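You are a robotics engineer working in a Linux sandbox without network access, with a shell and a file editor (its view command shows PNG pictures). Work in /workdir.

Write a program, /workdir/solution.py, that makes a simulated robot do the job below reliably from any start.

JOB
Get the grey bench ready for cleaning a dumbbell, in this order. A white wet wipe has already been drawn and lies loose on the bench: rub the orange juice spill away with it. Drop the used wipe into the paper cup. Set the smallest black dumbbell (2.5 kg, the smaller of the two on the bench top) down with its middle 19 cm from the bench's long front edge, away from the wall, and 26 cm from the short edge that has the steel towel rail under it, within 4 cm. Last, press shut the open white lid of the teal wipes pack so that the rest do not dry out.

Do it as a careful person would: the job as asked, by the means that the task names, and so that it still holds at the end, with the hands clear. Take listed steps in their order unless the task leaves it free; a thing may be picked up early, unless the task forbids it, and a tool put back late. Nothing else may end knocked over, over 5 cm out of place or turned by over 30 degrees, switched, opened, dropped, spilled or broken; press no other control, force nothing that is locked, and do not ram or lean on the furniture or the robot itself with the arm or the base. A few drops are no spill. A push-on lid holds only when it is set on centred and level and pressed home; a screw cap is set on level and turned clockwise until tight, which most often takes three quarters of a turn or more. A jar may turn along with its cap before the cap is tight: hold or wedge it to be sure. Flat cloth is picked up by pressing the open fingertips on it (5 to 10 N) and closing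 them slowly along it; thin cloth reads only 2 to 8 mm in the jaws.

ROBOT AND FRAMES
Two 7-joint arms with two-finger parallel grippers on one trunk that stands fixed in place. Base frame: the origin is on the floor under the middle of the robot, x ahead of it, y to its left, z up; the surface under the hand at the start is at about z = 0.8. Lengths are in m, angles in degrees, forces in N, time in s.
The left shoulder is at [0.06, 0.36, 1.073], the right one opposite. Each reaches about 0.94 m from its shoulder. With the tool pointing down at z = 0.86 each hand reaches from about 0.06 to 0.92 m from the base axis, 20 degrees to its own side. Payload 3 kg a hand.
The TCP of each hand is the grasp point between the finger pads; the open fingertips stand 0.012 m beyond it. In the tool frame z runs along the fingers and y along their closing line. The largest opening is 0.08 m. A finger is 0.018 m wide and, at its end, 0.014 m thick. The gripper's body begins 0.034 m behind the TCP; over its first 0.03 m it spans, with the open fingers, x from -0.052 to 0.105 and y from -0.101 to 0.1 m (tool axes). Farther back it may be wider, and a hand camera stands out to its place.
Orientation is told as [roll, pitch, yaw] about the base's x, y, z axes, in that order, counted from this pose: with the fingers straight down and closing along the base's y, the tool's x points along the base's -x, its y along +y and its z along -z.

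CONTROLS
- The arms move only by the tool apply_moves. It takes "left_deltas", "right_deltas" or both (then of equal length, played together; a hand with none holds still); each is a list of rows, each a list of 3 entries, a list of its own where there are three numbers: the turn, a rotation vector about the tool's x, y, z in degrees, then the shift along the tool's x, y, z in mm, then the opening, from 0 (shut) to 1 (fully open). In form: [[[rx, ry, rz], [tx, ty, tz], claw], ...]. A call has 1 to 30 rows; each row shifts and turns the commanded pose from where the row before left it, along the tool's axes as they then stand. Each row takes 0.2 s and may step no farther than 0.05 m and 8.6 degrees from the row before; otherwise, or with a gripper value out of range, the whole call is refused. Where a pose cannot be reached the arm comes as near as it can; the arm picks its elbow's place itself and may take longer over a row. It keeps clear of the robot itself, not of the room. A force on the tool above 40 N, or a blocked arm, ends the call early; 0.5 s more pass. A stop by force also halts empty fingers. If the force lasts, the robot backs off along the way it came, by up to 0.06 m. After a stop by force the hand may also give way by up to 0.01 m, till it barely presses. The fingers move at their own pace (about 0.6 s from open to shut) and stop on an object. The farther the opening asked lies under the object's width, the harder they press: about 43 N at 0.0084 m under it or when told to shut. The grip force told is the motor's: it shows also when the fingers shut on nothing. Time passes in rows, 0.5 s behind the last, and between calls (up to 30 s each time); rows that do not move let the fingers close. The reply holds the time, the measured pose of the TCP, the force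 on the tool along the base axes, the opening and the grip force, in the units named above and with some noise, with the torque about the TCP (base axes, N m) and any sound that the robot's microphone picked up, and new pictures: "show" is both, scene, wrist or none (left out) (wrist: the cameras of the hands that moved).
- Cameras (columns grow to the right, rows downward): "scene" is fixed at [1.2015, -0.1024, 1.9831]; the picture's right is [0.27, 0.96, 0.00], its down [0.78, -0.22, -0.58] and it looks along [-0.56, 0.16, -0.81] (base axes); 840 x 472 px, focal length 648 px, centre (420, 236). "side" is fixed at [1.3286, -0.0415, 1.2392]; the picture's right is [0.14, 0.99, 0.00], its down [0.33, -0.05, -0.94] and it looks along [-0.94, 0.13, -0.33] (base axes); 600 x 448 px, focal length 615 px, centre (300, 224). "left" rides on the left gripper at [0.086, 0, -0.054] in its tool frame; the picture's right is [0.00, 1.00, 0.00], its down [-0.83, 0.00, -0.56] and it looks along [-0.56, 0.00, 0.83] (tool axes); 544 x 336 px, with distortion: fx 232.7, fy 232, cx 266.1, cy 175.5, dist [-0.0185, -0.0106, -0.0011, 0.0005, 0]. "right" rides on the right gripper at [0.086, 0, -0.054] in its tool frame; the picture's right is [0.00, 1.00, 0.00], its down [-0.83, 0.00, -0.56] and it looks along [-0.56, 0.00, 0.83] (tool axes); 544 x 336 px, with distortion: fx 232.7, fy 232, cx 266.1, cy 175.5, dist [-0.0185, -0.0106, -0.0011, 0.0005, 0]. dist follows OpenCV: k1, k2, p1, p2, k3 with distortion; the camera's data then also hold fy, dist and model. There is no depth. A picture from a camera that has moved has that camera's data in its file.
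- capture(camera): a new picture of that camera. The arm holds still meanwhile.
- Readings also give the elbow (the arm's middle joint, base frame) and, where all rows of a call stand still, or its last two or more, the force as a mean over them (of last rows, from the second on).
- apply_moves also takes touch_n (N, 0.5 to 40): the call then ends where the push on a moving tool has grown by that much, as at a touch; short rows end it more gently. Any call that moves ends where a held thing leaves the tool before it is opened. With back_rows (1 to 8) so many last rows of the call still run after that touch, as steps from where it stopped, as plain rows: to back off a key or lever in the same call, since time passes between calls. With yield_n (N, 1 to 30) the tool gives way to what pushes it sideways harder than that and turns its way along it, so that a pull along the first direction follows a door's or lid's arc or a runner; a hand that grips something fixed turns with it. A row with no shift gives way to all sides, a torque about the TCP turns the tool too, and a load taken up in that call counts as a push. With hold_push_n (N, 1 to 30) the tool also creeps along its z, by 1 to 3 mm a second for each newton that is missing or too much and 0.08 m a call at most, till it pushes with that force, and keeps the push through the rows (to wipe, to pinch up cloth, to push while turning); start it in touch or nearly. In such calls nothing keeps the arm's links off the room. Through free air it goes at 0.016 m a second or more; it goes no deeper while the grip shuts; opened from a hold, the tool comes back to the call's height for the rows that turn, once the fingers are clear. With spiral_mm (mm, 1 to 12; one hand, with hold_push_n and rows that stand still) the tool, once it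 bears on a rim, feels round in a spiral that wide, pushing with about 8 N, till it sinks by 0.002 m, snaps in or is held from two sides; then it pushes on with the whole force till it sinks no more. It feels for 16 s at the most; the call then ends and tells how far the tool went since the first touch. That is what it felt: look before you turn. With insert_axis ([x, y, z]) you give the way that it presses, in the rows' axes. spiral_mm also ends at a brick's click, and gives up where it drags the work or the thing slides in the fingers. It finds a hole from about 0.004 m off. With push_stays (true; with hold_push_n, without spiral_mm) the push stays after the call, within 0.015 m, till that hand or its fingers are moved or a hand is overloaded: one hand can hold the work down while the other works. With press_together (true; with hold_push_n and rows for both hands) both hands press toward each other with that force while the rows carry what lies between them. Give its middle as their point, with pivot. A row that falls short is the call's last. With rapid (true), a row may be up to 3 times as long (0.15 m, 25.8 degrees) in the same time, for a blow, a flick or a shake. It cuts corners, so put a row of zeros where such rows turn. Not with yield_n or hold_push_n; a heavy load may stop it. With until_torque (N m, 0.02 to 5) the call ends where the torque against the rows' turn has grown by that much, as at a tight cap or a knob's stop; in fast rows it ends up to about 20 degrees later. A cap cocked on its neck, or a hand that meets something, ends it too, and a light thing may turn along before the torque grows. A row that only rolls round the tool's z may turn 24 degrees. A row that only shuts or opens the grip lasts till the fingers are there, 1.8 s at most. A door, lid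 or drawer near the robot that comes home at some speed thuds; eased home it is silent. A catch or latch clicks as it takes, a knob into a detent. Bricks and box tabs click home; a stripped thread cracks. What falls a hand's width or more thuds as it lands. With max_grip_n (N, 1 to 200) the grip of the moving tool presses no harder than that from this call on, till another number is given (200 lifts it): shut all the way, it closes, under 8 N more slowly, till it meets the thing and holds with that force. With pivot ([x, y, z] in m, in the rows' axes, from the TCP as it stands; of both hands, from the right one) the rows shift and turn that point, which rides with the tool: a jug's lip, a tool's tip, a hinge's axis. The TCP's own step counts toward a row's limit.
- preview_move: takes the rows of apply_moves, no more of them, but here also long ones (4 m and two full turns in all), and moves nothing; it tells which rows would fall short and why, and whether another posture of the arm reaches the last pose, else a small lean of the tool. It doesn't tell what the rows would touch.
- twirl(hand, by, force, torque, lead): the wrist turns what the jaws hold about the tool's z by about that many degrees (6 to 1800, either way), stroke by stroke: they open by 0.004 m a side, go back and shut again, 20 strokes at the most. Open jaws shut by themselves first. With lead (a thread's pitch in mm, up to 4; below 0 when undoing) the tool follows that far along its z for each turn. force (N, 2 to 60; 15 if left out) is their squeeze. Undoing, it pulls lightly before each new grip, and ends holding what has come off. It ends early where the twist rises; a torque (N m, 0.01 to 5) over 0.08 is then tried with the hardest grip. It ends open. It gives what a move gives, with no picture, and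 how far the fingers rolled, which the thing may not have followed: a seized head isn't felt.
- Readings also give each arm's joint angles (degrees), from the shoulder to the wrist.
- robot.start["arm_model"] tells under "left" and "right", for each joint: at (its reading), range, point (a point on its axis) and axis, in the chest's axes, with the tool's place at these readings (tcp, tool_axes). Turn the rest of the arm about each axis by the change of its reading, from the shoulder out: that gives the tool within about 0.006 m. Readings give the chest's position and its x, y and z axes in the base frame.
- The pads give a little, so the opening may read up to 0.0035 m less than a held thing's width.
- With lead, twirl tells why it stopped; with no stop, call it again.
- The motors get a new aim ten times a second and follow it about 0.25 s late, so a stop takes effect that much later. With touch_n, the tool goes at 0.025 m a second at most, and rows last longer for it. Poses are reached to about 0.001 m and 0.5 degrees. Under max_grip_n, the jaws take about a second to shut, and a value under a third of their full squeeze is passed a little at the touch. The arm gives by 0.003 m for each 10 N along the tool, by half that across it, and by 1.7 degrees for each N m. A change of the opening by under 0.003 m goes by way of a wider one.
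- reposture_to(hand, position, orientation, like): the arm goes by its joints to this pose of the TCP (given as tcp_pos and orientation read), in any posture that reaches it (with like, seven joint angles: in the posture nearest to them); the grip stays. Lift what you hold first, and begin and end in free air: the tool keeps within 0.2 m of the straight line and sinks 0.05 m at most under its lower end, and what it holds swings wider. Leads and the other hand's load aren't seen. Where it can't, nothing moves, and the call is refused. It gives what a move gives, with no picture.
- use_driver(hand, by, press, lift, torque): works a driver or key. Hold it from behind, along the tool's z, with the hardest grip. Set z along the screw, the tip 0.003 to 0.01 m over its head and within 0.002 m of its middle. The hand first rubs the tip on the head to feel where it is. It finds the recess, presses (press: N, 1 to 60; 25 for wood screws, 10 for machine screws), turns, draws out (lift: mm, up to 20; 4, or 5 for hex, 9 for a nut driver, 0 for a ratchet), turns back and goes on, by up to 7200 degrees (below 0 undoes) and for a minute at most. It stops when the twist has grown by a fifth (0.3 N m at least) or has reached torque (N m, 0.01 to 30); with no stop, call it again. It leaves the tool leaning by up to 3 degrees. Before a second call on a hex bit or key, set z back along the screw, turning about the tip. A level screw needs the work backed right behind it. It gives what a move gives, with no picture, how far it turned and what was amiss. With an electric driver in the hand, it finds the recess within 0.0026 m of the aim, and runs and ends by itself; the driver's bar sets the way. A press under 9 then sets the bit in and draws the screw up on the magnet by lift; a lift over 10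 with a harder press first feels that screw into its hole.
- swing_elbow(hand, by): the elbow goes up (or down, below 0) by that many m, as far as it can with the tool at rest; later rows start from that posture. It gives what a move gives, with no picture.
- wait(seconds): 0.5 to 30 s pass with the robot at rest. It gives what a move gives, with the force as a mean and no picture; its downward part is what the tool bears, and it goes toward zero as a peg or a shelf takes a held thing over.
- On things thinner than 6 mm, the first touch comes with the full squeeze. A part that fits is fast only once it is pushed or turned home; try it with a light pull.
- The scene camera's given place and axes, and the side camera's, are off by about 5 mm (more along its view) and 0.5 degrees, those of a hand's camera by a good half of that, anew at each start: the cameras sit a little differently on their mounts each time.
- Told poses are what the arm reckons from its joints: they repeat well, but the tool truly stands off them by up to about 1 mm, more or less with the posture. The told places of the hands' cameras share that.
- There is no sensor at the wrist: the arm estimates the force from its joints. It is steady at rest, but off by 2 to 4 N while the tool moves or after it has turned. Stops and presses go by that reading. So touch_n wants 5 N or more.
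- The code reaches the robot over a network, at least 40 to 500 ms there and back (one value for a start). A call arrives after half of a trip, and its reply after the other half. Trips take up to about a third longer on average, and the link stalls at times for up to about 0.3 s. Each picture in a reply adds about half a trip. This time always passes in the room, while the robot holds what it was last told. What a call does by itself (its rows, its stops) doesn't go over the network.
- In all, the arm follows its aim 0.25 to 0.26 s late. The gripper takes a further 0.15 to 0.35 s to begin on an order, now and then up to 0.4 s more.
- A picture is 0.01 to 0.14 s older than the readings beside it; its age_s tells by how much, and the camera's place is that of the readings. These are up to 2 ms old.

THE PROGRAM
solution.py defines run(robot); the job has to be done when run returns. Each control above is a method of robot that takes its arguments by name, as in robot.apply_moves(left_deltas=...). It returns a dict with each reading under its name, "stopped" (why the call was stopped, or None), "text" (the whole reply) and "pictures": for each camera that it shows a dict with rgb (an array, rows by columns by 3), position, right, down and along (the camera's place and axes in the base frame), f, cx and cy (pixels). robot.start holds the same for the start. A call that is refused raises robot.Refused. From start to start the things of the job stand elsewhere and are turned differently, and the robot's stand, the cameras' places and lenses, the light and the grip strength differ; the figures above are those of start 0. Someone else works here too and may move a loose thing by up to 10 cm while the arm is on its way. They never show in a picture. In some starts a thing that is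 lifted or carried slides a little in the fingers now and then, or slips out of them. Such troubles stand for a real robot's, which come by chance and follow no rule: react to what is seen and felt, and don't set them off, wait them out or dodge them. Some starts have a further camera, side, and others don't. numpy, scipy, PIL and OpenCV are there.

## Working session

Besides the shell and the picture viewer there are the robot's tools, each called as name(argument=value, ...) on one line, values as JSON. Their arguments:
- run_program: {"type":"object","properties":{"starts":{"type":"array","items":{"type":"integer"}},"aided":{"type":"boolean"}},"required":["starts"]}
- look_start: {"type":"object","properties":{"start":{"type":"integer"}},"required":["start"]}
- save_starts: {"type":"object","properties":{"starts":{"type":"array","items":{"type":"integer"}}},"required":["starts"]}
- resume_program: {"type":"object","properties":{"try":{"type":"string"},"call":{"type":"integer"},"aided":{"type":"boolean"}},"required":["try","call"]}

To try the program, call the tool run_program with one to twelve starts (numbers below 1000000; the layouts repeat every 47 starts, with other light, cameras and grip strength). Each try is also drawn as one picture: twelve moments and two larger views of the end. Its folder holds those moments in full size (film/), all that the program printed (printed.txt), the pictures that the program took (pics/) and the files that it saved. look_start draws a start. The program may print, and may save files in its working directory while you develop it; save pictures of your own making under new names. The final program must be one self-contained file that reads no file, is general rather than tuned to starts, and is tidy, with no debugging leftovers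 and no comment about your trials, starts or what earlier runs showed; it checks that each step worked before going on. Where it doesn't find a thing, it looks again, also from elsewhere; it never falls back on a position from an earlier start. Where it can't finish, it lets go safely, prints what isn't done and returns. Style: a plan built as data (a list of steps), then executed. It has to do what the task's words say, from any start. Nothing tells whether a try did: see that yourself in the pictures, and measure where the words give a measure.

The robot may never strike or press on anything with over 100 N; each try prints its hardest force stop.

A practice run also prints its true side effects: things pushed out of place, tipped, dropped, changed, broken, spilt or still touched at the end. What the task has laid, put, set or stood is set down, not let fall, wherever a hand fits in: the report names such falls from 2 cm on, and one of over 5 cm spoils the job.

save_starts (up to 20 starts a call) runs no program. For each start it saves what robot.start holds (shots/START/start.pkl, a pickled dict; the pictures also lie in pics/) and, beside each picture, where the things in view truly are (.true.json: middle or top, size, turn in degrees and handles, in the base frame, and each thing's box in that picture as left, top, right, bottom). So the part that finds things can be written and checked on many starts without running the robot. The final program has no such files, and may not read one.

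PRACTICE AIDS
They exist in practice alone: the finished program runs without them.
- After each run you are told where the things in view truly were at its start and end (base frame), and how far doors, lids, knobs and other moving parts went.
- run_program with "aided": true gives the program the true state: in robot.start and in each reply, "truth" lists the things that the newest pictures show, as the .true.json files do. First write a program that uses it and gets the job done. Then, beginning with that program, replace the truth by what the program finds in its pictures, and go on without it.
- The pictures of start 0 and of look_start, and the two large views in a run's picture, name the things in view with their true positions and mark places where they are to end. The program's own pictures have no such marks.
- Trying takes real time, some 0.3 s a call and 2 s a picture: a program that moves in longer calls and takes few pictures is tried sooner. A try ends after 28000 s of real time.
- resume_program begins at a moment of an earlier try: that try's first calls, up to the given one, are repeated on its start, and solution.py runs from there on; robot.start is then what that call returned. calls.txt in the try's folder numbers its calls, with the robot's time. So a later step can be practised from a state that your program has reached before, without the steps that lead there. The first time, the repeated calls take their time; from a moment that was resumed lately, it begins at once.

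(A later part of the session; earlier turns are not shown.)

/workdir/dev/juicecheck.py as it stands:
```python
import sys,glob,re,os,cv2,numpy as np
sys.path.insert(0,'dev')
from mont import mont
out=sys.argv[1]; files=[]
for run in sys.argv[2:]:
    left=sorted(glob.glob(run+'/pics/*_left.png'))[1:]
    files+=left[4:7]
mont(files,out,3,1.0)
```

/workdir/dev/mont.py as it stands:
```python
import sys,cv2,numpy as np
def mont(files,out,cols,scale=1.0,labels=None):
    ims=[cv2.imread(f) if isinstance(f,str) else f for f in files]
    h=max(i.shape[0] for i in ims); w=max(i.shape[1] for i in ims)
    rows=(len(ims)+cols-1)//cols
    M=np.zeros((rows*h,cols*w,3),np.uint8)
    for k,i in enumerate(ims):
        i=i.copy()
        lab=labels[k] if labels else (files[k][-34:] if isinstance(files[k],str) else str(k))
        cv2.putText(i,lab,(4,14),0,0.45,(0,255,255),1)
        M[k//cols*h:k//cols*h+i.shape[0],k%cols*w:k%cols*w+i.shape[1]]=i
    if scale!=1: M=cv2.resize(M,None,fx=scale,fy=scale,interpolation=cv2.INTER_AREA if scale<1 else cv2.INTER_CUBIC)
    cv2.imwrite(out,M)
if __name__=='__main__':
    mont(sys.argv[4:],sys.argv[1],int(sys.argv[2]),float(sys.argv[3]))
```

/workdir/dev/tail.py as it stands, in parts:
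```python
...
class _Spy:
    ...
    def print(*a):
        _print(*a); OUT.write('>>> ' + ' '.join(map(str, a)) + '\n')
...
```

View /workdir/view/jc1.png

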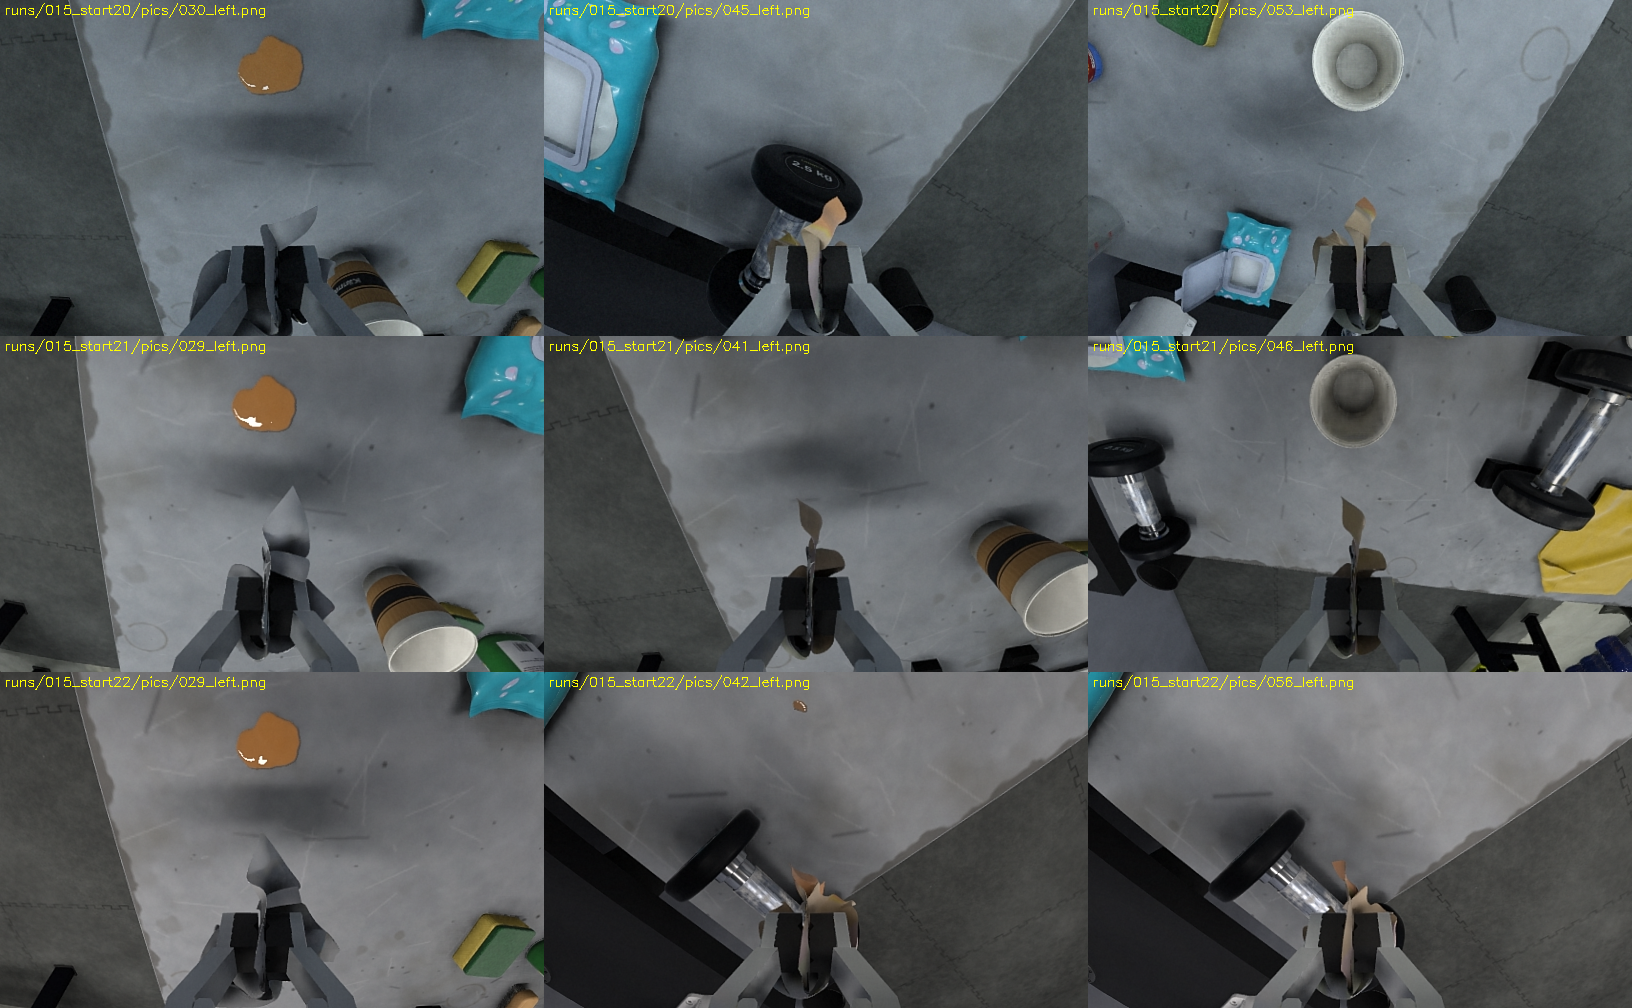

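View /workdir/view/jc2.png

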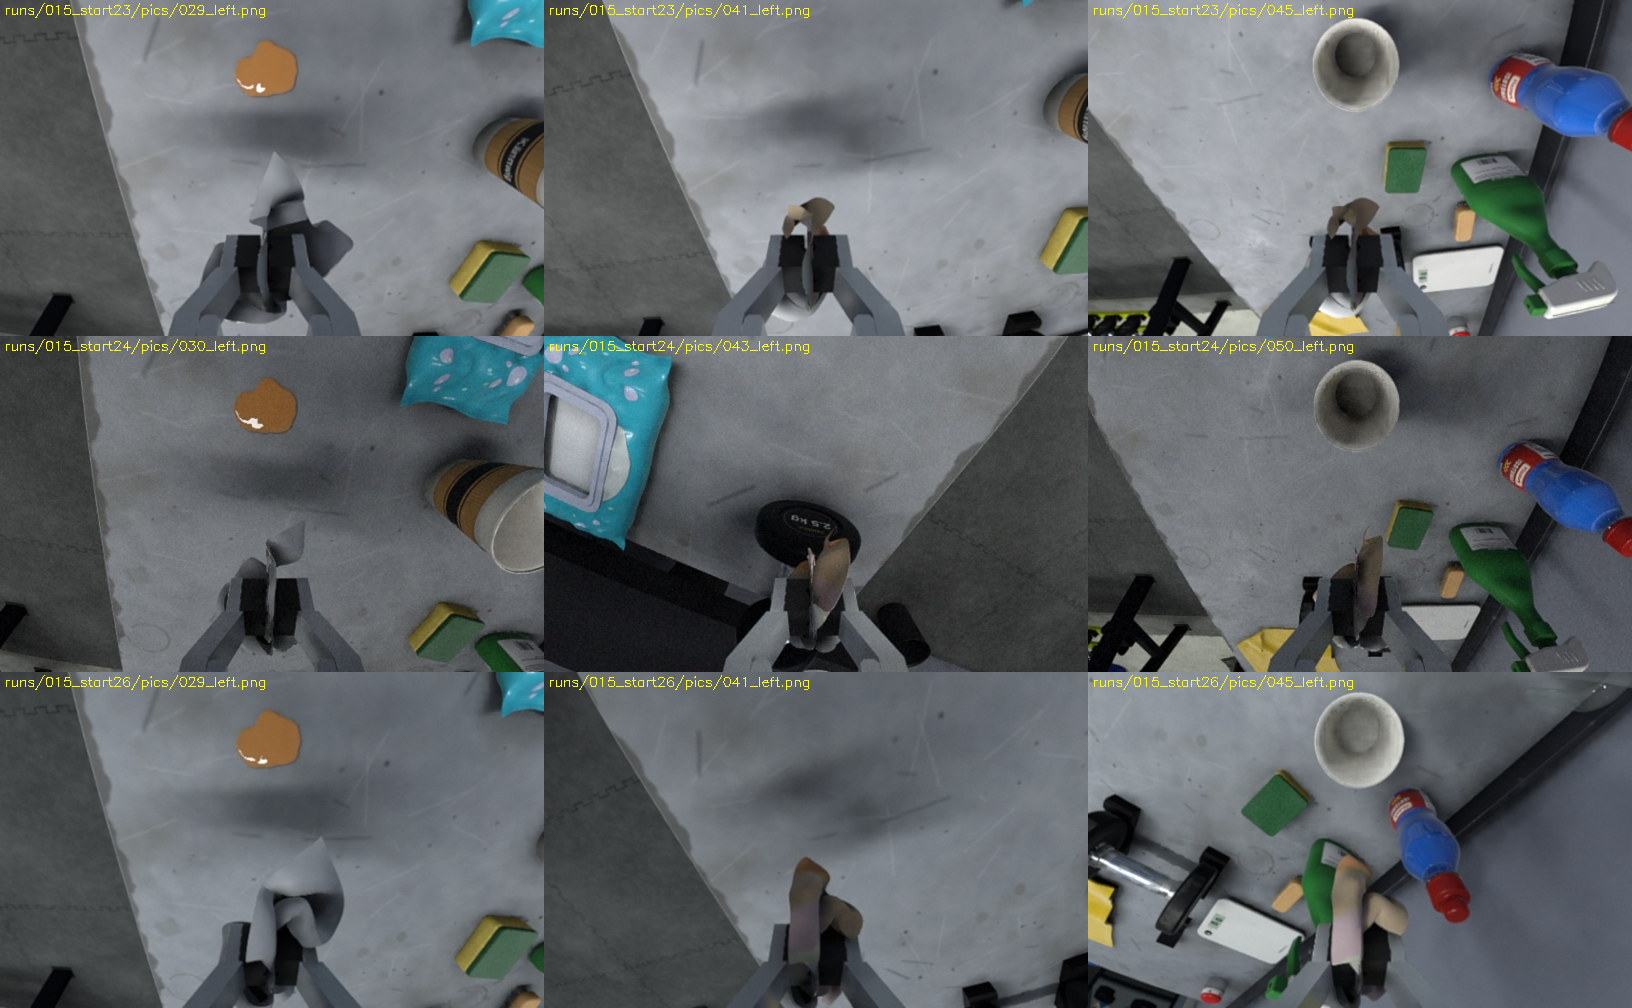

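View /workdir/view/jc3.png

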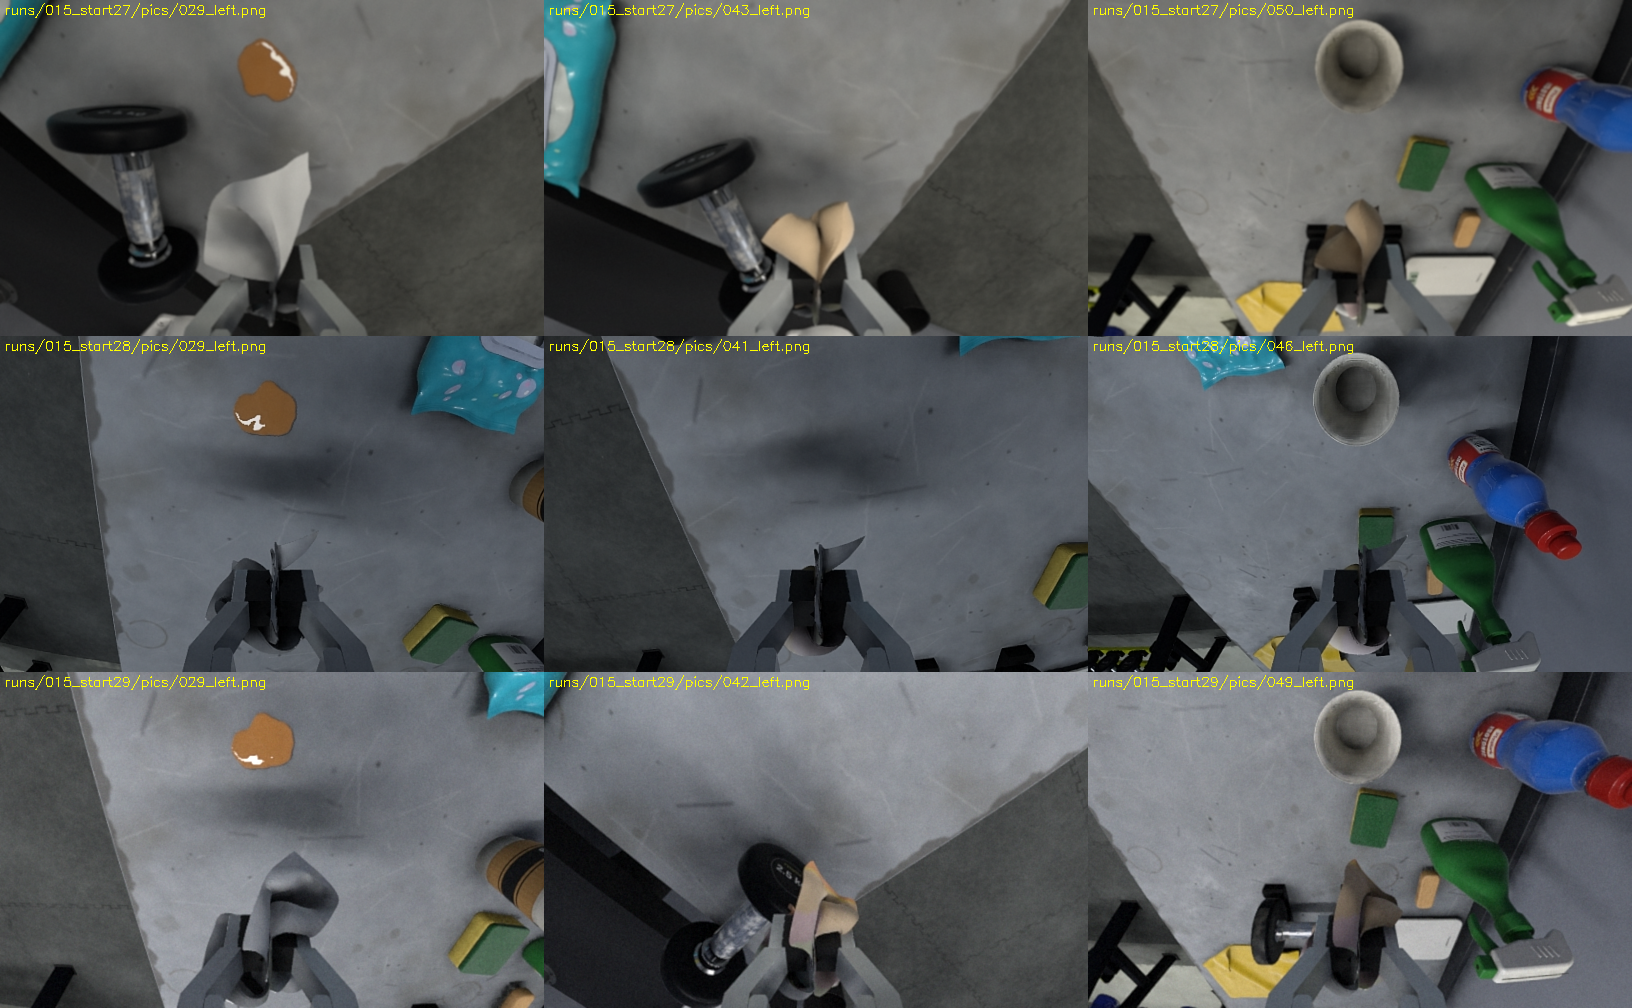

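run_program(starts=[30,31,32,33,34,35,36,37,38,39])

```text
start 30: the program ran to its end; ended at 163 s after 110 calls; force stops 0; side effects: none; picture: runs/018_start30/film.png
truly, at the start (base frame, m): drawn wet wipe middle [0.755, -0.006, 0.812], its own corners [[0.722, -0.017, 0.811], [0.765, -0.044, 0.804], [0.787, 0.042, 0.8], [0.703, 0.021, 0.8]], 25% lying open; paper cup middle [0.728, 0.199, 0.856], turned -14.0 degrees; short two and a half kilo dumbbell middle [0.46, -0.132, 0.854], turned 95.0 degrees; cleaning bench top top [1.07, 0.14, 0.8], turned -90.0 degrees; rack wipes pack lid middle [0.49, 0.257, 0.88], turned to 120.1 degrees (shut 0.0, open 150.0); measuring jug middle [0.49, 0.445, 0.872], turned 0.0 degrees; sports drink bottle middle [0.77, 0.45, 0.917], turned 0.0 degrees; wet wipe middle [0.491, 0.197, 0.834], its own corners [[0.411, 0.215, 0.833], [0.411, 0.179, 0.834], [0.571, 0.179, 0.834], [0.571, 0.215, 0.833]], 40% lying open; wipes pack middle [0.49, 0.197, 0.823], turned -90.0 degrees; spray bottle trigger middle [0.93, 0.383, 1.025], turned to -0.0 degrees (shut 0.0, open 20.0)
truly, at the end (base frame, m): drawn wet wipe middle [0.731, 0.193, 0.812], its own corners [[0.703, 0.186, 0.816], [0.725, 0.171, 0.813], [0.752, 0.216, 0.821], [0.71, 0.199, 0.805]], 9% lying open; paper cup middle [0.728, 0.199, 0.856], turned -14.0 degrees; short two and a half kilo dumbbell middle [0.634, -0.045, 0.854], turned 95.0 degrees; cleaning bench top top [1.07, 0.14, 0.8], turned -90.0 degrees; rack wipes pack lid middle [0.49, 0.195, 0.855], turned to -0.0 degrees (shut 0.0, open 150.0); measuring jug middle [0.49, 0.445, 0.872], turned 0.0 degrees; sports drink bottle middle [0.77, 0.45, 0.917], turned 0.0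 degrees; wet wipe middle [0.491, 0.196, 0.834], its own corners [[0.411, 0.215, 0.833], [0.411, 0.179, 0.834], [0.571, 0.178, 0.834], [0.571, 0.214, 0.833]], 40% lying open; spray bottle trigger middle [0.93, 0.383, 1.025], turned to -0.0 degrees (shut 0.0, open 20.0); wipes pack middle [0.49, 0.196, 0.823], turned -90.0 degrees
truly, parts that move: rack wipes pack lid turns from 0 (shut) to 150 (open) degrees: 120.1 at the start, -0 to 120.1 on the way, -0 at the end; spray bottle trigger turns from 0 (shut) to 20 (open) degrees: -0 at the start, -0 to -0 on the way, -0 at the end; left bench drawer slides from 0 (shut) to 360 (open) mm: 0 at the start, 0 to 0 on the way, 0 at the end
Done: look over the bench
Done: rub the juice away
Done: drop the wipe into the cup
Done: set the small dumbbell in its place
Done: press the lid shut
Done: see that the dumbbell has stayed in its place
Done: take the hands away

start 31: the program ran to its end; ended at 141 s after 108 calls; force stops 0; side effects: none; picture: runs/018_start31/film.png
truly, at the start (base frame, m): drawn wet wipe middle [0.705, -0.006, 0.812], its own corners [[0.672, -0.017, 0.811], [0.715, -0.044, 0.804], [0.737, 0.042, 0.8], [0.653, 0.021, 0.8]], 25% lying open; paper cup middle [0.636, 0.335, 0.856], turned 134.0 degrees; short two and a half kilo dumbbell middle [0.389, -0.063, 0.854], turned 170.0 degrees; cleaning bench top top [1.02, 0.14, 0.8], turned -90.0 degrees; rack wipes pack lid middle [0.44, 0.253, 0.88], turned to 120.1 degrees (shut 0.0, open 150.0); measuring jug middle [0.44, 0.445, 0.872], turned 0.0 degrees; sports drink bottle middle [0.72, 0.45, 0.917], turned 0.0 degrees; wet wipe middle [0.441, 0.193, 0.834], its own corners [[0.361, 0.211, 0.833], [0.361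, 0.175, 0.834], [0.521, 0.175, 0.834], [0.521, 0.211, 0.833]], 40% lying open; wipes pack middle [0.44, 0.193, 0.823], turned -90.0 degrees; spray bottle trigger middle [0.88, 0.383, 1.025], turned to -0.0 degrees (shut 0.0, open 20.0)
truly, at the end (base frame, m): drawn wet wipe middle [0.642, 0.341, 0.817], its own corners [[0.628, 0.317, 0.812], [0.664, 0.324, 0.824], [0.651, 0.354, 0.844], [0.627, 0.328, 0.805]], 10% lying open; paper cup middle [0.636, 0.335, 0.856], turned 134.0 degrees; short two and a half kilo dumbbell middle [0.579, -0.043, 0.854], turned 170.0 degrees; cleaning bench top top [1.02, 0.14, 0.8], turned -90.0 degrees; rack wipes pack lid middle [0.44, 0.192, 0.855], turned to -0.0 degrees (shut 0.0, open 150.0); spray bottle trigger middle [0.88, 0.383, 1.025], turned to -0.0 degrees (shut 0.0, open 20.0); sports drink bottle middle [0.72, 0.45, 0.917], turned 0.0 degrees; measuring jug middle [0.44, 0.445, 0.872], turned 0.0 degrees; wet wipe middle [0.441, 0.193, 0.834], its own corners [[0.361, 0.211, 0.833], [0.361, 0.175, 0.834], [0.521, 0.175, 0.834], [0.521, 0.211, 0.833]], 40% lying open; wipes pack middle [0.44, 0.193, 0.823], turned -90.0 degrees; surface spray bottle middle [0.88, 0.42, 0.935], turned 90.0 degrees
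truly, parts that move: rack wipes pack lid turns from 0 (shut) to 150 (open) degrees: 120.1 at the start, -0 to 120.1 on the way, -0 at the end; spray bottle trigger turns from 0 (shut) to 20 (open) degrees: -0 at the start, -0 to -0 on the way, -0 at the end
Done: look over the bench
Done: rub the juice away
Done: drop the wipe into the cup
Done: set the small dumbbell in its place
Done: press the lid shut
Done: see that the dumbbell has stayed in its place
Done: take the hands away

start 32: the program ran to its end; ended at 149 s after 108 calls; force stops 0; side effects: none; picture: runs/018_start32/film.png
truly, at the start (base frame, m): drawn wet wipe middle [0.755, 0.044, 0.812], its own corners [[0.722, 0.033, 0.811], [0.765, 0.006, 0.804], [0.787, 0.092, 0.8], [0.703, 0.071, 0.8]], 25% lying open; paper cup middle [0.723, 0.188, 0.856], turned -53.0 degrees; short two and a half kilo dumbbell middle [0.461, -0.008, 0.854], turned 63.0 degrees; cleaning bench top top [1.07, 0.19, 0.8], turned -90.0 degrees; rack wipes pack lid middle [0.49, 0.315, 0.88], turned to 120.1 degrees (shut 0.0, open 150.0); measuring jug middle [0.49, 0.495, 0.872], turned 0.0 degrees; wet wipe middle [0.491, 0.255, 0.834], its own corners [[0.411, 0.273, 0.833], [0.411, 0.237, 0.834], [0.571, 0.237, 0.834], [0.571, 0.273, 0.833]], 40% lying open; wipes pack middle [0.49, 0.255, 0.823], turned -90.0 degrees; sports drink bottle middle [0.77, 0.5, 0.917], turned 0.0 degrees; spray bottle trigger middle [0.93, 0.433, 1.025], turned to -0.0 degrees (shut 0.0, open 20.0)
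truly, at the end (base frame, m): drawn wet wipe middle [0.723, 0.193, 0.815], its own corners [[0.742, 0.183, 0.805], [0.716, 0.213, 0.817], [0.696, 0.196, 0.819], [0.73, 0.179, 0.805]], 10% lying open; paper cup middle [0.723, 0.188, 0.856], turned -53.0 degrees; short two and a half kilo dumbbell middle [0.629, 0.007, 0.854], turned 169.0 degrees; cleaning bench top top [1.07, 0.19, 0.8], turned -90.0 degrees; rack wipes pack lid middle [0.49, 0.254, 0.855], turned to -0.0 degrees (shut 0.0, open 150.0); wet wipe middle [0.491, 0.255, 0.834], its own corners [[0.411, 0.273, 0.833], [0.411, 0.237, 0.834], [0.571, 0.237, 0.834], [0.571, 0.273, 0.833]], 40% lying open; measuring jug middle [0.49, 0.495, 0.872], turned 0.0 degrees; wipes pack middle [0.49, 0.255, 0.823], turned -90.0 degrees; sports drink bottle middle [0.77, 0.5, 0.917], turned 0.0 degrees; spray bottle trigger middle [0.93, 0.433, 1.025], turned to -0.0 degrees (shut 0.0, open 20.0)
truly, parts that move: rack wipes pack lid turns from 0 (shut) to 150 (open) degrees: 120.1 at the start, -0 to 120.1 on the way, -0 at the end; spray bottle trigger turns from 0 (shut) to 20 (open) degrees: -0 at the start, -0 to -0 on the way, -0 at the end; left bench drawer slides from 0 (shut) to 360 (open) mm: 0 at the start, 0 to 0 on the way, 0 at the end; middle bench drawer slides from 0 (shut) to 360 (open) mm: 0 at the start, 0 to 0 on the way, 0 at the end
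Done: look over the bench
Done: rub the juice away
Done: drop the wipe into the cup
Done: set the small dumbbell in its place
Done: press the lid shut
Done: see that the dumbbell has stayed in its place
Done: take the hands away

start 33: the program ran to its end; ended at 249 s after 171 calls; force stops 0; side effects: none; picture: runs/018_start33/film.png
truly, at the start (base frame, m): drawn wet wipe middle [0.705, -0.006, 0.812], its own corners [[0.672, -0.017, 0.811], [0.715, -0.044, 0.804], [0.737, 0.042, 0.8], [0.653, 0.021, 0.8]], 25% lying open; paper cup middle [0.68, 0.221, 0.856], turned -71.0 degrees; short two and a half kilo dumbbell middle [0.381, -0.086, 0.854], turned 162.0 degrees; cleaning bench top top [1.02, 0.14, 0.8], turned -90.0 degrees; rack wipes pack lid middle [0.44, 0.261, 0.88], turned to 120.1 degrees (shut 0.0, open 150.0); measuring jug middle [0.44, 0.445, 0.872], turned 0.0 degrees; wet wipe middle [0.441, 0.201, 0.834], its own corners [[0.361, 0.219, 0.833], [0.361, 0.183, 0.834], [0.521, 0.183, 0.834], [0.521, 0.219, 0.833]], 40% lying open; wipes pack middle [0.44, 0.201, 0.823], turned -90.0 degrees; sports drink bottle middle [0.72, 0.45, 0.917], turned 0.0 degrees; spray bottle trigger middle [0.88, 0.383, 1.025], turned to -0.0 degrees (shut 0.0, open 20.0)
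truly, at the end (base frame, m): drawn wet wipe middle [0.683, 0.223, 0.815], its own corners [[0.656, 0.221, 0.809], [0.703, 0.207, 0.811], [0.697, 0.243, 0.813], [0.67, 0.23, 0.805]], 9% lying open; paper cup middle [0.68, 0.221, 0.856], turned -70.0 degrees; short two and a half kilo dumbbell middle [0.579, -0.047, 0.854], turned 34.0 degrees; cleaning bench top top [1.02, 0.14, 0.8], turned -90.0 degrees; rack wipes pack lid middle [0.44, 0.2, 0.855], turned to -0.0 degrees (shut 0.0, open 150.0); spray bottle trigger middle [0.88, 0.383, 1.025], turned to -0.0 degrees (shut 0.0, open 20.0); sports drink bottle middle [0.72, 0.45, 0.917], turned 0.0 degrees; measuring jug middle [0.44, 0.445, 0.872], turned 0.0 degrees; wet wipe middle [0.441, 0.201, 0.834], its own corners [[0.361, 0.219, 0.833], [0.361, 0.183, 0.834], [0.521, 0.183, 0.834], [0.521, 0.219, 0.833]], 40% lying open; wipes pack middle [0.44, 0.201, 0.823], turned -90.0 degrees; surface spray bottle middle [0.88, 0.42, 0.935], turned 90.0 degrees
truly, parts that move: rack wipes pack lid turns from 0 (shut) to 150 (open) degrees: 120.1 at the start, -0 to 120.1 on the way, -0 at the end; spray bottle trigger turns from 0 (shut) to 20 (open) degrees: -0 at the start, -0 to -0 on the way, -0 at the end; left bench drawer slides from 0 (shut) to 360 (open) mm: 0 at the start, 0 to 0 on the way, 0 at the end
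Done: look over the bench
Done: rub the juice away
Done: drop the wipe into the cup
While trying to set the small dumbbell in its place: the dumbbell is no longer where it was.
While trying to set the small dumbbell in its place: the dumbbell is no longer where it was.
Done: set the small dumbbell in its place
Done: press the lid shut
Done: see that the dumbbell has stayed in its place
Done: take the hands away

start 34: the program ran to its end; ended at 146 s after 99 calls; force stops 0; side effects: none; picture: runs/018_start34/film.png
truly, at the start (base frame, m): drawn wet wipe middle [0.755, -0.006, 0.812], its own corners [[0.722, -0.017, 0.811], [0.765, -0.044, 0.804], [0.787, 0.042, 0.8], [0.703, 0.021, 0.8]], 25% lying open; paper cup middle [0.673, 0.3, 0.856], turned 8.0 degrees; short two and a half kilo dumbbell middle [0.427, -0.155, 0.854], turned -3.0 degrees; cleaning bench top top [1.07, 0.14, 0.8], turned -90.0 degrees; rack wipes pack lid middle [0.49, 0.272, 0.88], turned to 120.1 degrees (shut 0.0, open 150.0); measuring jug middle [0.49, 0.445, 0.872], turned 0.0 degrees; wet wipe middle [0.491, 0.212, 0.834], its own corners [[0.411, 0.23, 0.833], [0.411, 0.194, 0.834], [0.571, 0.194, 0.834], [0.571, 0.23, 0.833]], 40% lying open; wipes pack middle [0.49, 0.212, 0.823], turned -90.0 degrees
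truly, at the end (base frame, m): drawn wet wipe middle [0.675, 0.297, 0.815], its own corners [[0.644, 0.297, 0.823], [0.694, 0.282, 0.805], [0.682, 0.304, 0.83], [0.649, 0.311, 0.805]], 10% lying open; paper cup middle [0.673, 0.3, 0.856], turned 8.0 degrees; short two and a half kilo dumbbell middle [0.625, -0.042, 0.854], turned -3.0 degrees; cleaning bench top top [1.07, 0.14, 0.8], turned -90.0 degrees; rack wipes pack lid middle [0.49, 0.211, 0.855], turned to -0.0 degrees (shut 0.0, open 150.0); measuring jug middle [0.49, 0.445, 0.872], turned 0.0 degrees; sports drink bottle middle [0.77, 0.45, 0.917], turned 0.0 degrees; wet wipe middle [0.491, 0.212, 0.834], its own corners [[0.411, 0.23, 0.833], [0.411, 0.194, 0.834], [0.571, 0.194, 0.834], [0.571, 0.23, 0.833]], 40% lying open; wipes pack middle [0.49, 0.212, 0.823], turned -90.0 degrees
truly, parts that move: rack wipes pack lid turns from 0 (shut) to 150 (open) degrees: 120.1 at the start, -0 to 120.1 on the way, -0 at the end; spray bottle trigger turns from 0 (shut) to 20 (open) degrees: -0 at the start, -0 to -0 on the way, -0 at the end; left bench drawer slides from 0 (shut) to 360 (open) mm: 0 at the start, 0 to 0 on the way, 0 at the end; middle bench drawer slides from 0 (shut) to 360 (open) mm: 0 at the start, 0 to 0 on the way, 0 at the end
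Done: look over the bench
Done: rub the juice away
Done: drop the wipe into the cup
Done: set the small dumbbell in its place
Done: press the lid shut
Done: see that the dumbbell has stayed in its place
Done: take the hands away

start 35: the program ran to its end; ended at 186 s after 122 calls; force stops 1, the hardest at 40 N; side effects: none; picture: runs/018_start35/film.png
truly, at the start (base frame, m): drawn wet wipe middle [0.655, -0.006, 0.812], its own corners [[0.622, -0.017, 0.811], [0.665, -0.044, 0.804], [0.687, 0.042, 0.8], [0.603, 0.021, 0.8]], 25% lying open; paper cup middle [0.806, 0.135, 0.856], turned 138.0 degrees; short two and a half kilo dumbbell middle [0.343, -0.074, 0.854], turned 70.0 degrees; cleaning bench top top [0.97, 0.14, 0.8], turned -90.0 degrees; rack wipes pack lid middle [0.39, 0.194, 0.88], turned to 120.1 degrees (shut 0.0, open 150.0); wet wipe middle [0.391, 0.134, 0.834], its own corners [[0.311, 0.152, 0.833], [0.311, 0.116, 0.834], [0.471, 0.116, 0.834], [0.471, 0.152, 0.833]], 40% lying open; measuring jug middle [0.39, 0.445, 0.872], turned 0.0 degrees; wipes pack middle [0.39, 0.134, 0.823], turned -90.0 degrees; sports drink bottle middle [0.67, 0.45, 0.917], turned 0.0 degrees; spray bottle trigger middle [0.83, 0.383, 1.025], turned to -0.0 degrees (shut 0.0, open 20.0)
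truly, at the end (base frame, m): drawn wet wipe middle [0.803, 0.131, 0.814], its own corners [[0.777, 0.13, 0.817], [0.823, 0.119, 0.805], [0.835, 0.142, 0.829], [0.777, 0.139, 0.824]], 8% lying open; paper cup middle [0.806, 0.135, 0.856], turned 138.0 degrees; short two and a half kilo dumbbell middle [0.533, -0.051, 0.854], turned 70.0 degrees; cleaning bench top top [0.97, 0.14, 0.8], turned -90.0 degrees; rack wipes pack lid middle [0.39, 0.133, 0.855], turned to -0.0 degrees (shut 0.0, open 150.0); spray bottle trigger middle [0.83, 0.383, 1.025], turned to -0.0 degrees (shut 0.0, open 20.0); sports drink bottle middle [0.67, 0.45, 0.917], turned 0.0 degrees; measuring jug middle [0.39, 0.445, 0.872], turned 0.0 degrees; surface spray bottle middle [0.83, 0.42, 0.935], turned 90.0 degrees; sponge middle [0.8, 0.28, 0.816]; wet wipe middle [0.391, 0.134, 0.834], its own corners [[0.311, 0.152, 0.833], [0.311, 0.116, 0.834], [0.471, 0.116, 0.834], [0.471, 0.152, 0.833]], 40% lying open
truly, parts that move: rack wipes pack lid turns from 0 (shut) to 150 (open) degrees: 120.1 at the start, -0 to 120.1 on the way, -0 at the end; spray bottle trigger turns from 0 (shut) to 20 (open) degrees: -0 at the start, -0 to -0 on the way, -0 at the end; left bench drawer slides from 0 (shut) to 360 (open) mm: 0 at the start, 0 to 0 on the way, 0 at the end
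Done: look over the bench
Done: rub the juice away
Done: drop the wipe into the cup
While trying to set the small dumbbell in its place: the right arm stopped in row 1 (right hand): the force on the tool passed its limit at 40 N (the readings are from after the stop); the commanded pose is now the measured one.
Done: set the small dumbbell in its place
Done: press the lid shut
Done: see that the dumbbell has stayed in its place
Done: take the hands away

start 36: the program ran to its end; ended at 199 s after 116 calls; force stops 0; side effects: none; picture: runs/018_start36/film.png
truly, at the start (base frame, m): drawn wet wipe middle [0.705, -0.006, 0.812], its own corners [[0.672, -0.017, 0.811], [0.715, -0.044, 0.804], [0.737, 0.042, 0.8], [0.653, 0.021, 0.8]], 25% lying open; paper cup middle [0.728, 0.194, 0.856], turned -12.0 degrees; short two and a half kilo dumbbell middle [0.407, -0.101, 0.854], turned 131.0 degrees; cleaning bench top top [1.02, 0.14, 0.8], turned -90.0 degrees; rack wipes pack lid middle [0.44, 0.199, 0.88], turned to 120.1 degrees (shut 0.0, open 150.0); measuring jug middle [0.44, 0.445, 0.872], turned 0.0 degrees; wet wipe middle [0.441, 0.139, 0.834], its own corners [[0.361, 0.157, 0.833], [0.361, 0.121, 0.834], [0.521, 0.121, 0.834], [0.521, 0.157, 0.833]], 40% lying open; wipes pack middle [0.44, 0.139, 0.823], turned -90.0 degrees; sports drink bottle middle [0.72, 0.45, 0.917], turned 0.0 degrees
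truly, at the end (base frame, m): drawn wet wipe middle [0.731, 0.19, 0.813], its own corners [[0.7, 0.192, 0.817], [0.753, 0.191, 0.805], [0.743, 0.21, 0.827], [0.711, 0.191, 0.805]], 7% lying open; paper cup middle [0.728, 0.194, 0.856], turned -12.0 degrees; short two and a half kilo dumbbell middle [0.578, -0.045, 0.854], turned -86.0 degrees; cleaning bench top top [1.02, 0.14, 0.8], turned -90.0 degrees; rack wipes pack lid middle [0.44, 0.138, 0.855], turned to -0.0 degrees (shut 0.0, open 150.0); spray bottle trigger middle [0.88, 0.383, 1.025], turned to -0.0 degrees (shut 0.0, open 20.0); sports drink bottle middle [0.72, 0.45, 0.917], turned 0.0 degrees; measuring jug middle [0.44, 0.445, 0.872], turned 0.0 degrees; wet wipe middle [0.441, 0.139, 0.834], its own corners [[0.361, 0.157, 0.833], [0.361, 0.121, 0.834], [0.521, 0.121, 0.834], [0.521, 0.157, 0.833]], 40% lying open; wipes pack middle [0.44, 0.139, 0.823], turned -90.0 degrees; surface spray bottle middle [0.88, 0.42, 0.935], turned 90.0 degrees
truly, parts that move: rack wipes pack lid turns from 0 (shut) to 150 (open) degrees: 120.1 at the start, -0 to 120.1 on the way, -0 at the end; spray bottle trigger turns from 0 (shut) to 20 (open) degrees: -0 at the start, -0 to -0 on the way, -0 at the end; left bench drawer slides from 0 (shut) to 360 (open) mm: 0 at the start, 0 to 0 on the way, 0 at the end
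Done: look over the bench
Done: rub the juice away
Done: drop the wipe into the cup
Done: set the small dumbbell in its place
Done: press the lid shut
Done: see that the dumbbell has stayed in its place
Done: take the hands away

start 37: the program ran to its end; ended at 191 s after 119 calls; force stops 0; side effects: none; picture: runs/018_start37/film.png
truly, at the start (base frame, m): drawn wet wipe middle [0.705, -0.006, 0.812], its own corners [[0.672, -0.017, 0.811], [0.715, -0.044, 0.804], [0.737, 0.042, 0.8], [0.653, 0.021, 0.8]], 25% lying open; paper cup middle [0.668, 0.298, 0.856], turned -166.0 degrees; short two and a half kilo dumbbell middle [0.392, -0.046, 0.854], turned 107.0 degrees; cleaning bench top top [1.02, 0.14, 0.8], turned -90.0 degrees; rack wipes pack lid middle [0.4, 0.22, 0.88], turned to 120.1 degrees (shut 0.0, open 150.0); wet wipe middle [0.401, 0.16, 0.834], its own corners [[0.321, 0.178, 0.833], [0.321, 0.142, 0.834], [0.481, 0.142, 0.834], [0.481, 0.178, 0.833]], 40% lying open; measuring jug middle [0.44, 0.445, 0.872], turned 0.0 degrees; wipes pack middle [0.4, 0.16, 0.823], turned -90.0 degrees; sports drink bottle middle [0.72, 0.45, 0.917], turned 0.0 degrees
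truly, at the end (base frame, m): drawn wet wipe middle [0.673, 0.298, 0.813], its own corners [[0.648, 0.282, 0.816], [0.696, 0.29, 0.816], [0.693, 0.311, 0.815], [0.652, 0.281, 0.805]], 8% lying open; paper cup middle [0.668, 0.298, 0.856], turned -166.0 degrees; short two and a half kilo dumbbell middle [0.578, -0.051, 0.854], turned 104.0 degrees; cleaning bench top top [1.02, 0.14, 0.8], turned -90.0 degrees; rack wipes pack lid middle [0.4, 0.159, 0.855], turned to -0.0 degrees (shut 0.0, open 150.0); spray bottle trigger middle [0.88, 0.383, 1.025], turned to -0.0 degrees (shut 0.0, open 20.0); sports drink bottle middle [0.72, 0.45, 0.917], turned 0.0 degrees; measuring jug middle [0.44, 0.445, 0.872], turned 0.0 degrees; wet wipe middle [0.401, 0.16, 0.834], its own corners [[0.321, 0.178, 0.833], [0.321, 0.142, 0.834], [0.481, 0.142, 0.834], [0.481, 0.178, 0.833]], 40% lying open; surface spray bottle middle [0.88, 0.42, 0.935], turned 90.0 degrees; wipes pack middle [0.4, 0.16, 0.823], turned -90.0 degrees
truly, parts that move: rack wipes pack lid turns from 0 (shut) to 150 (open) degrees: 120.1 at the start, -0 to 120.1 on the way, -0 at the end; spray bottle trigger turns from 0 (shut) to 20 (open) degrees: -0 at the start, -0 to -0 on the way, -0 at the end; left bench drawer slides from 0 (shut) to 360 (open) mm: 0 at the start, 0 to 0 on the way, 0 at the end
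Done: look over the bench
Done: rub the juice away
Done: drop the wipe into the cup
Done: set the small dumbbell in its place
Done: press the lid shut
Done: see that the dumbbell has stayed in its place
Done: take the hands away

start 38: the program ran to its end; ended at 180 s after 105 calls; force stops 0; side effects: none; picture: runs/018_start38/film.png
truly, at the start (base frame, m): drawn wet wipe middle [0.755, -0.006, 0.812], its own corners [[0.722, -0.017, 0.811], [0.765, -0.044, 0.804], [0.787, 0.042, 0.8], [0.703, 0.021, 0.8]], 25% lying open; paper cup middle [0.708, 0.28, 0.856], turned -133.0 degrees; short two and a half kilo dumbbell middle [0.44, -0.071, 0.854], turned -159.0 degrees; cleaning bench top top [1.07, 0.14, 0.8], turned -90.0 degrees; rack wipes pack lid middle [0.49, 0.272, 0.88], turned to 120.1 degrees (shut 0.0, open 150.0); measuring jug middle [0.49, 0.445, 0.872], turned 0.0 degrees; wet wipe middle [0.491, 0.212, 0.834], its own corners [[0.411, 0.23, 0.833], [0.411, 0.194, 0.834], [0.571, 0.194, 0.834], [0.571, 0.23, 0.833]], 40% lying open; wipes pack middle [0.49, 0.212, 0.823], turned -90.0 degrees; sports drink bottle middle [0.77, 0.45, 0.917], turned 0.0 degrees
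truly, at the end (base frame, m): drawn wet wipe middle [0.707, 0.281, 0.813], its own corners [[0.68, 0.275, 0.821], [0.714, 0.261, 0.805], [0.727, 0.293, 0.828], [0.688, 0.3, 0.818]], 10% lying open; paper cup middle [0.708, 0.28, 0.856], turned -133.0 degrees; short two and a half kilo dumbbell middle [0.632, -0.05, 0.854], turned -159.0 degrees; cleaning bench top top [1.07, 0.14, 0.8], turned -90.0 degrees; rack wipes pack lid middle [0.49, 0.211, 0.855], turned to -0.0 degrees (shut 0.0, open 150.0); measuring jug middle [0.49, 0.445, 0.872], turned 0.0 degrees; sports drink bottle middle [0.77, 0.45, 0.917], turned 0.0 degrees; wet wipe middle [0.491, 0.212, 0.834], its own corners [[0.411, 0.23, 0.833], [0.411, 0.194, 0.834], [0.571, 0.194, 0.834], [0.571, 0.23, 0.833]], 40% lying open; spray bottle trigger middle [0.93, 0.383, 1.025], turned to -0.0 degrees (shut 0.0, open 20.0); wipes pack middle [0.49, 0.212, 0.823], turned -90.0 degrees
truly, parts that move: rack wipes pack lid turns from 0 (shut) to 150 (open) degrees: 120.1 at the start, -0 to 120.1 on the way, -0 at the end; spray bottle trigger turns from 0 (shut) to 20 (open) degrees: -0 at the start, -0 to -0 on the way, -0 at the end
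Done: look over the bench
Done: rub the juice away
Done: drop the wipe into the cup
Done: set the small dumbbell in its place
Done: press the lid shut
Done: see that the dumbbell has stayed in its place
Done: take the hands away

start 39: the program ran to its end; ended at 165 s after 120 calls; force stops 0; side effects: none; picture: runs/018_start39/film.png
truly, at the start (base frame, m): drawn wet wipe middle [0.705, -0.006, 0.812], its own corners [[0.672, -0.017, 0.811], [0.715, -0.044, 0.804], [0.737, 0.042, 0.8], [0.653, 0.021, 0.8]], 25% lying open; paper cup middle [0.684, 0.152, 0.856], turned 180.0 degrees; short two and a half kilo dumbbell middle [0.396, -0.055, 0.854], turned -58.0 degrees; cleaning bench top top [1.02, 0.14, 0.8], turned -90.0 degrees; rack wipes pack lid middle [0.44, 0.273, 0.88], turned to 120.1 degrees (shut 0.0, open 150.0); sports drink bottle middle [0.72, 0.45, 0.917], turned 0.0 degrees; spray bottle trigger middle [0.88, 0.383, 1.025], turned to -0.0 degrees (shut 0.0, open 20.0); measuring jug middle [0.44, 0.445, 0.872], turned 0.0 degrees; wet wipe middle [0.441, 0.213, 0.834], its own corners [[0.361, 0.231, 0.833], [0.361, 0.195, 0.834], [0.521, 0.195, 0.834], [0.521, 0.231, 0.833]], 43% lying open; wipes pack middle [0.44, 0.213, 0.823], turned -90.0 degrees; surface spray bottle middle [0.88, 0.42, 0.935], turned 90.0 degrees; sponge middle [0.85, 0.28, 0.816]
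truly, at the end (base frame, m): drawn wet wipe middle [0.679, 0.153, 0.815], its own corners [[0.705, 0.135, 0.811], [0.685, 0.178, 0.827], [0.655, 0.159, 0.826], [0.668, 0.134, 0.805]], 10% lying open; paper cup middle [0.684, 0.152, 0.856], turned 180.0 degrees; short two and a half kilo dumbbell middle [0.579, -0.042, 0.854], turned -58.0 degrees; cleaning bench top top [1.02, 0.14, 0.8], turned -90.0 degrees; rack wipes pack lid middle [0.44, 0.212, 0.855], turned to -0.0 degrees (shut 0.0, open 150.0); spray bottle trigger middle [0.88, 0.383, 1.025], turned to -0.0 degrees (shut 0.0, open 20.0); sports drink bottle middle [0.72, 0.45, 0.917], turned 0.0 degrees; measuring jug middle [0.44, 0.445, 0.872], turned 0.0 degrees; wet wipe middle [0.441, 0.213, 0.834], its own corners [[0.361, 0.231, 0.833], [0.361, 0.195, 0.834], [0.521, 0.195, 0.834], [0.521, 0.231, 0.833]], 43% lying open; wipes pack middle [0.44, 0.213, 0.823], turned -90.0 degrees; surface spray bottle middle [0.88, 0.42, 0.935], turned 90.0 degrees
truly, parts that move: rack wipes pack lid turns from 0 (shut) to 150 (open) degrees: 120.1 at the start, -0 to 120.1 on the way, -0 at the end; spray bottle trigger turns from 0 (shut) to 20 (open) degrees: -0 at the start, -0 to -0 on the way, -0 at the end; left bench drawer slides from 0 (shut) to 360 (open) mm: 0 at the start, 0 to 0 on the way, 0 at the end; middle bench drawer slides from 0 (shut) to 360 (open) mm: 0 at the start, 0 to 0 on the way, 0 at the end
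Done: look over the bench
Done: rub the juice away
Done: drop the wipe into the cup
While trying to set the small dumbbell in its place: the dumbbell is no longer where it was.
Done: set the small dumbbell in its place
Done: press the lid shut
Done: see that the dumbbell has stayed in its place
Done: take the hands away
```

```bash
cd /workdir && python3 - <<'EOF'
import numpy as np
d={30:((.634,-.045),(1.07,.14)),31:((.579,-.043),(1.02,.14)),32:((.629,.007),(1.07,.19)),33:((.579,-.047),(1.02,.14)),34:((.625,-.042),(1.07,.14)),35:((.533,-.051),(.97,.14)),36:((.578,-.045),(1.02,.14)),37:((.578,-.051),(1.02,.14)),38:((.632,-.05),(1.07,.14)),39:((.579,-.042),(1.02,.14))}
for k,(p,b) in d.items(): print(k, round(1000*np.linalg.norm(np.array(p)-(np.array(b)+[-.44,-.19])),1),'mm')
EOF
python3 dev/juicecheck.py view/jc4.png runs/018_start{30,31,32,33}; python3 dev/juicecheck.py view/jc5.png runs/018_start{34,35,36};python3 dev/juicecheck.py view/jc6.png runs/018_start{37,38,39}; for n in 33 35 39; do ls runs/018_start$n/pics/*.png | xargs -n1 basename | tr '\n' ' '; echo; done
```

```text
30 6.4 mm
31 7.1 mm
32 7.1 mm
33 3.2 mm
34 9.4 mm
35 3.2 mm
36 5.4 mm
37 2.2 mm
38 2.0 mm
39 8.1 mm
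000_left.png 000_right.png 000_scene.png 000_side.png 003_right.png 006_right.png 009_left.png 012_left.png 017_left.png 020_left.png 030_left.png 042_left.png 046_left.png 050_left.png 053_left.png 060_left.png 066_right.png 070_right.png 073_right.png 075_right.png 078_right.png 081_left.png 084_left.png 088_right.png 090_right.png 094_left.png 096_left.png 100_right.png 102_right.png 106_left.png 108_left.png 114_right.png 117_right.png 121_right.png 125_left.png 127_left.png 131_right.png 133_right.png 136_left.png 139_left.png 142_right.png 144_right.png 148_left.png 150_left.png 156_right.png 159_right.png 178_right.png 184_left.png 187_left.png 196_left.png 200_right.png 
000_left.png 000_right.png 000_scene.png 000_side.png 003_right.png 006_right.png 009_left.png 012_left.png 017_left.png 020_left.png 030_left.png 043_left.png 051_left.png 054_left.png 057_left.png 064_left.png 070_right.png 073_right.png 085_right.png 088_right.png 091_left.png 093_left.png 099_right.png 102_right.png 122_right.png 128_left.png 131_left.png 140_left.png 145_right.png 
000_left.png 000_right.png 000_scene.png 000_side.png 003_right.png 005_right.png 009_left.png 012_left.png 017_left.png 020_left.png 030_left.png 044_left.png 051_left.png 055_left.png 057_left.png 065_left.png 071_right.png 074_right.png 077_right.png 080_right.png 082_right.png 086_left.png 088_left.png 094_right.png 097_right.png 119_right.png 125_left.png 128_left.png 137_left.png 142_right.png 
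```

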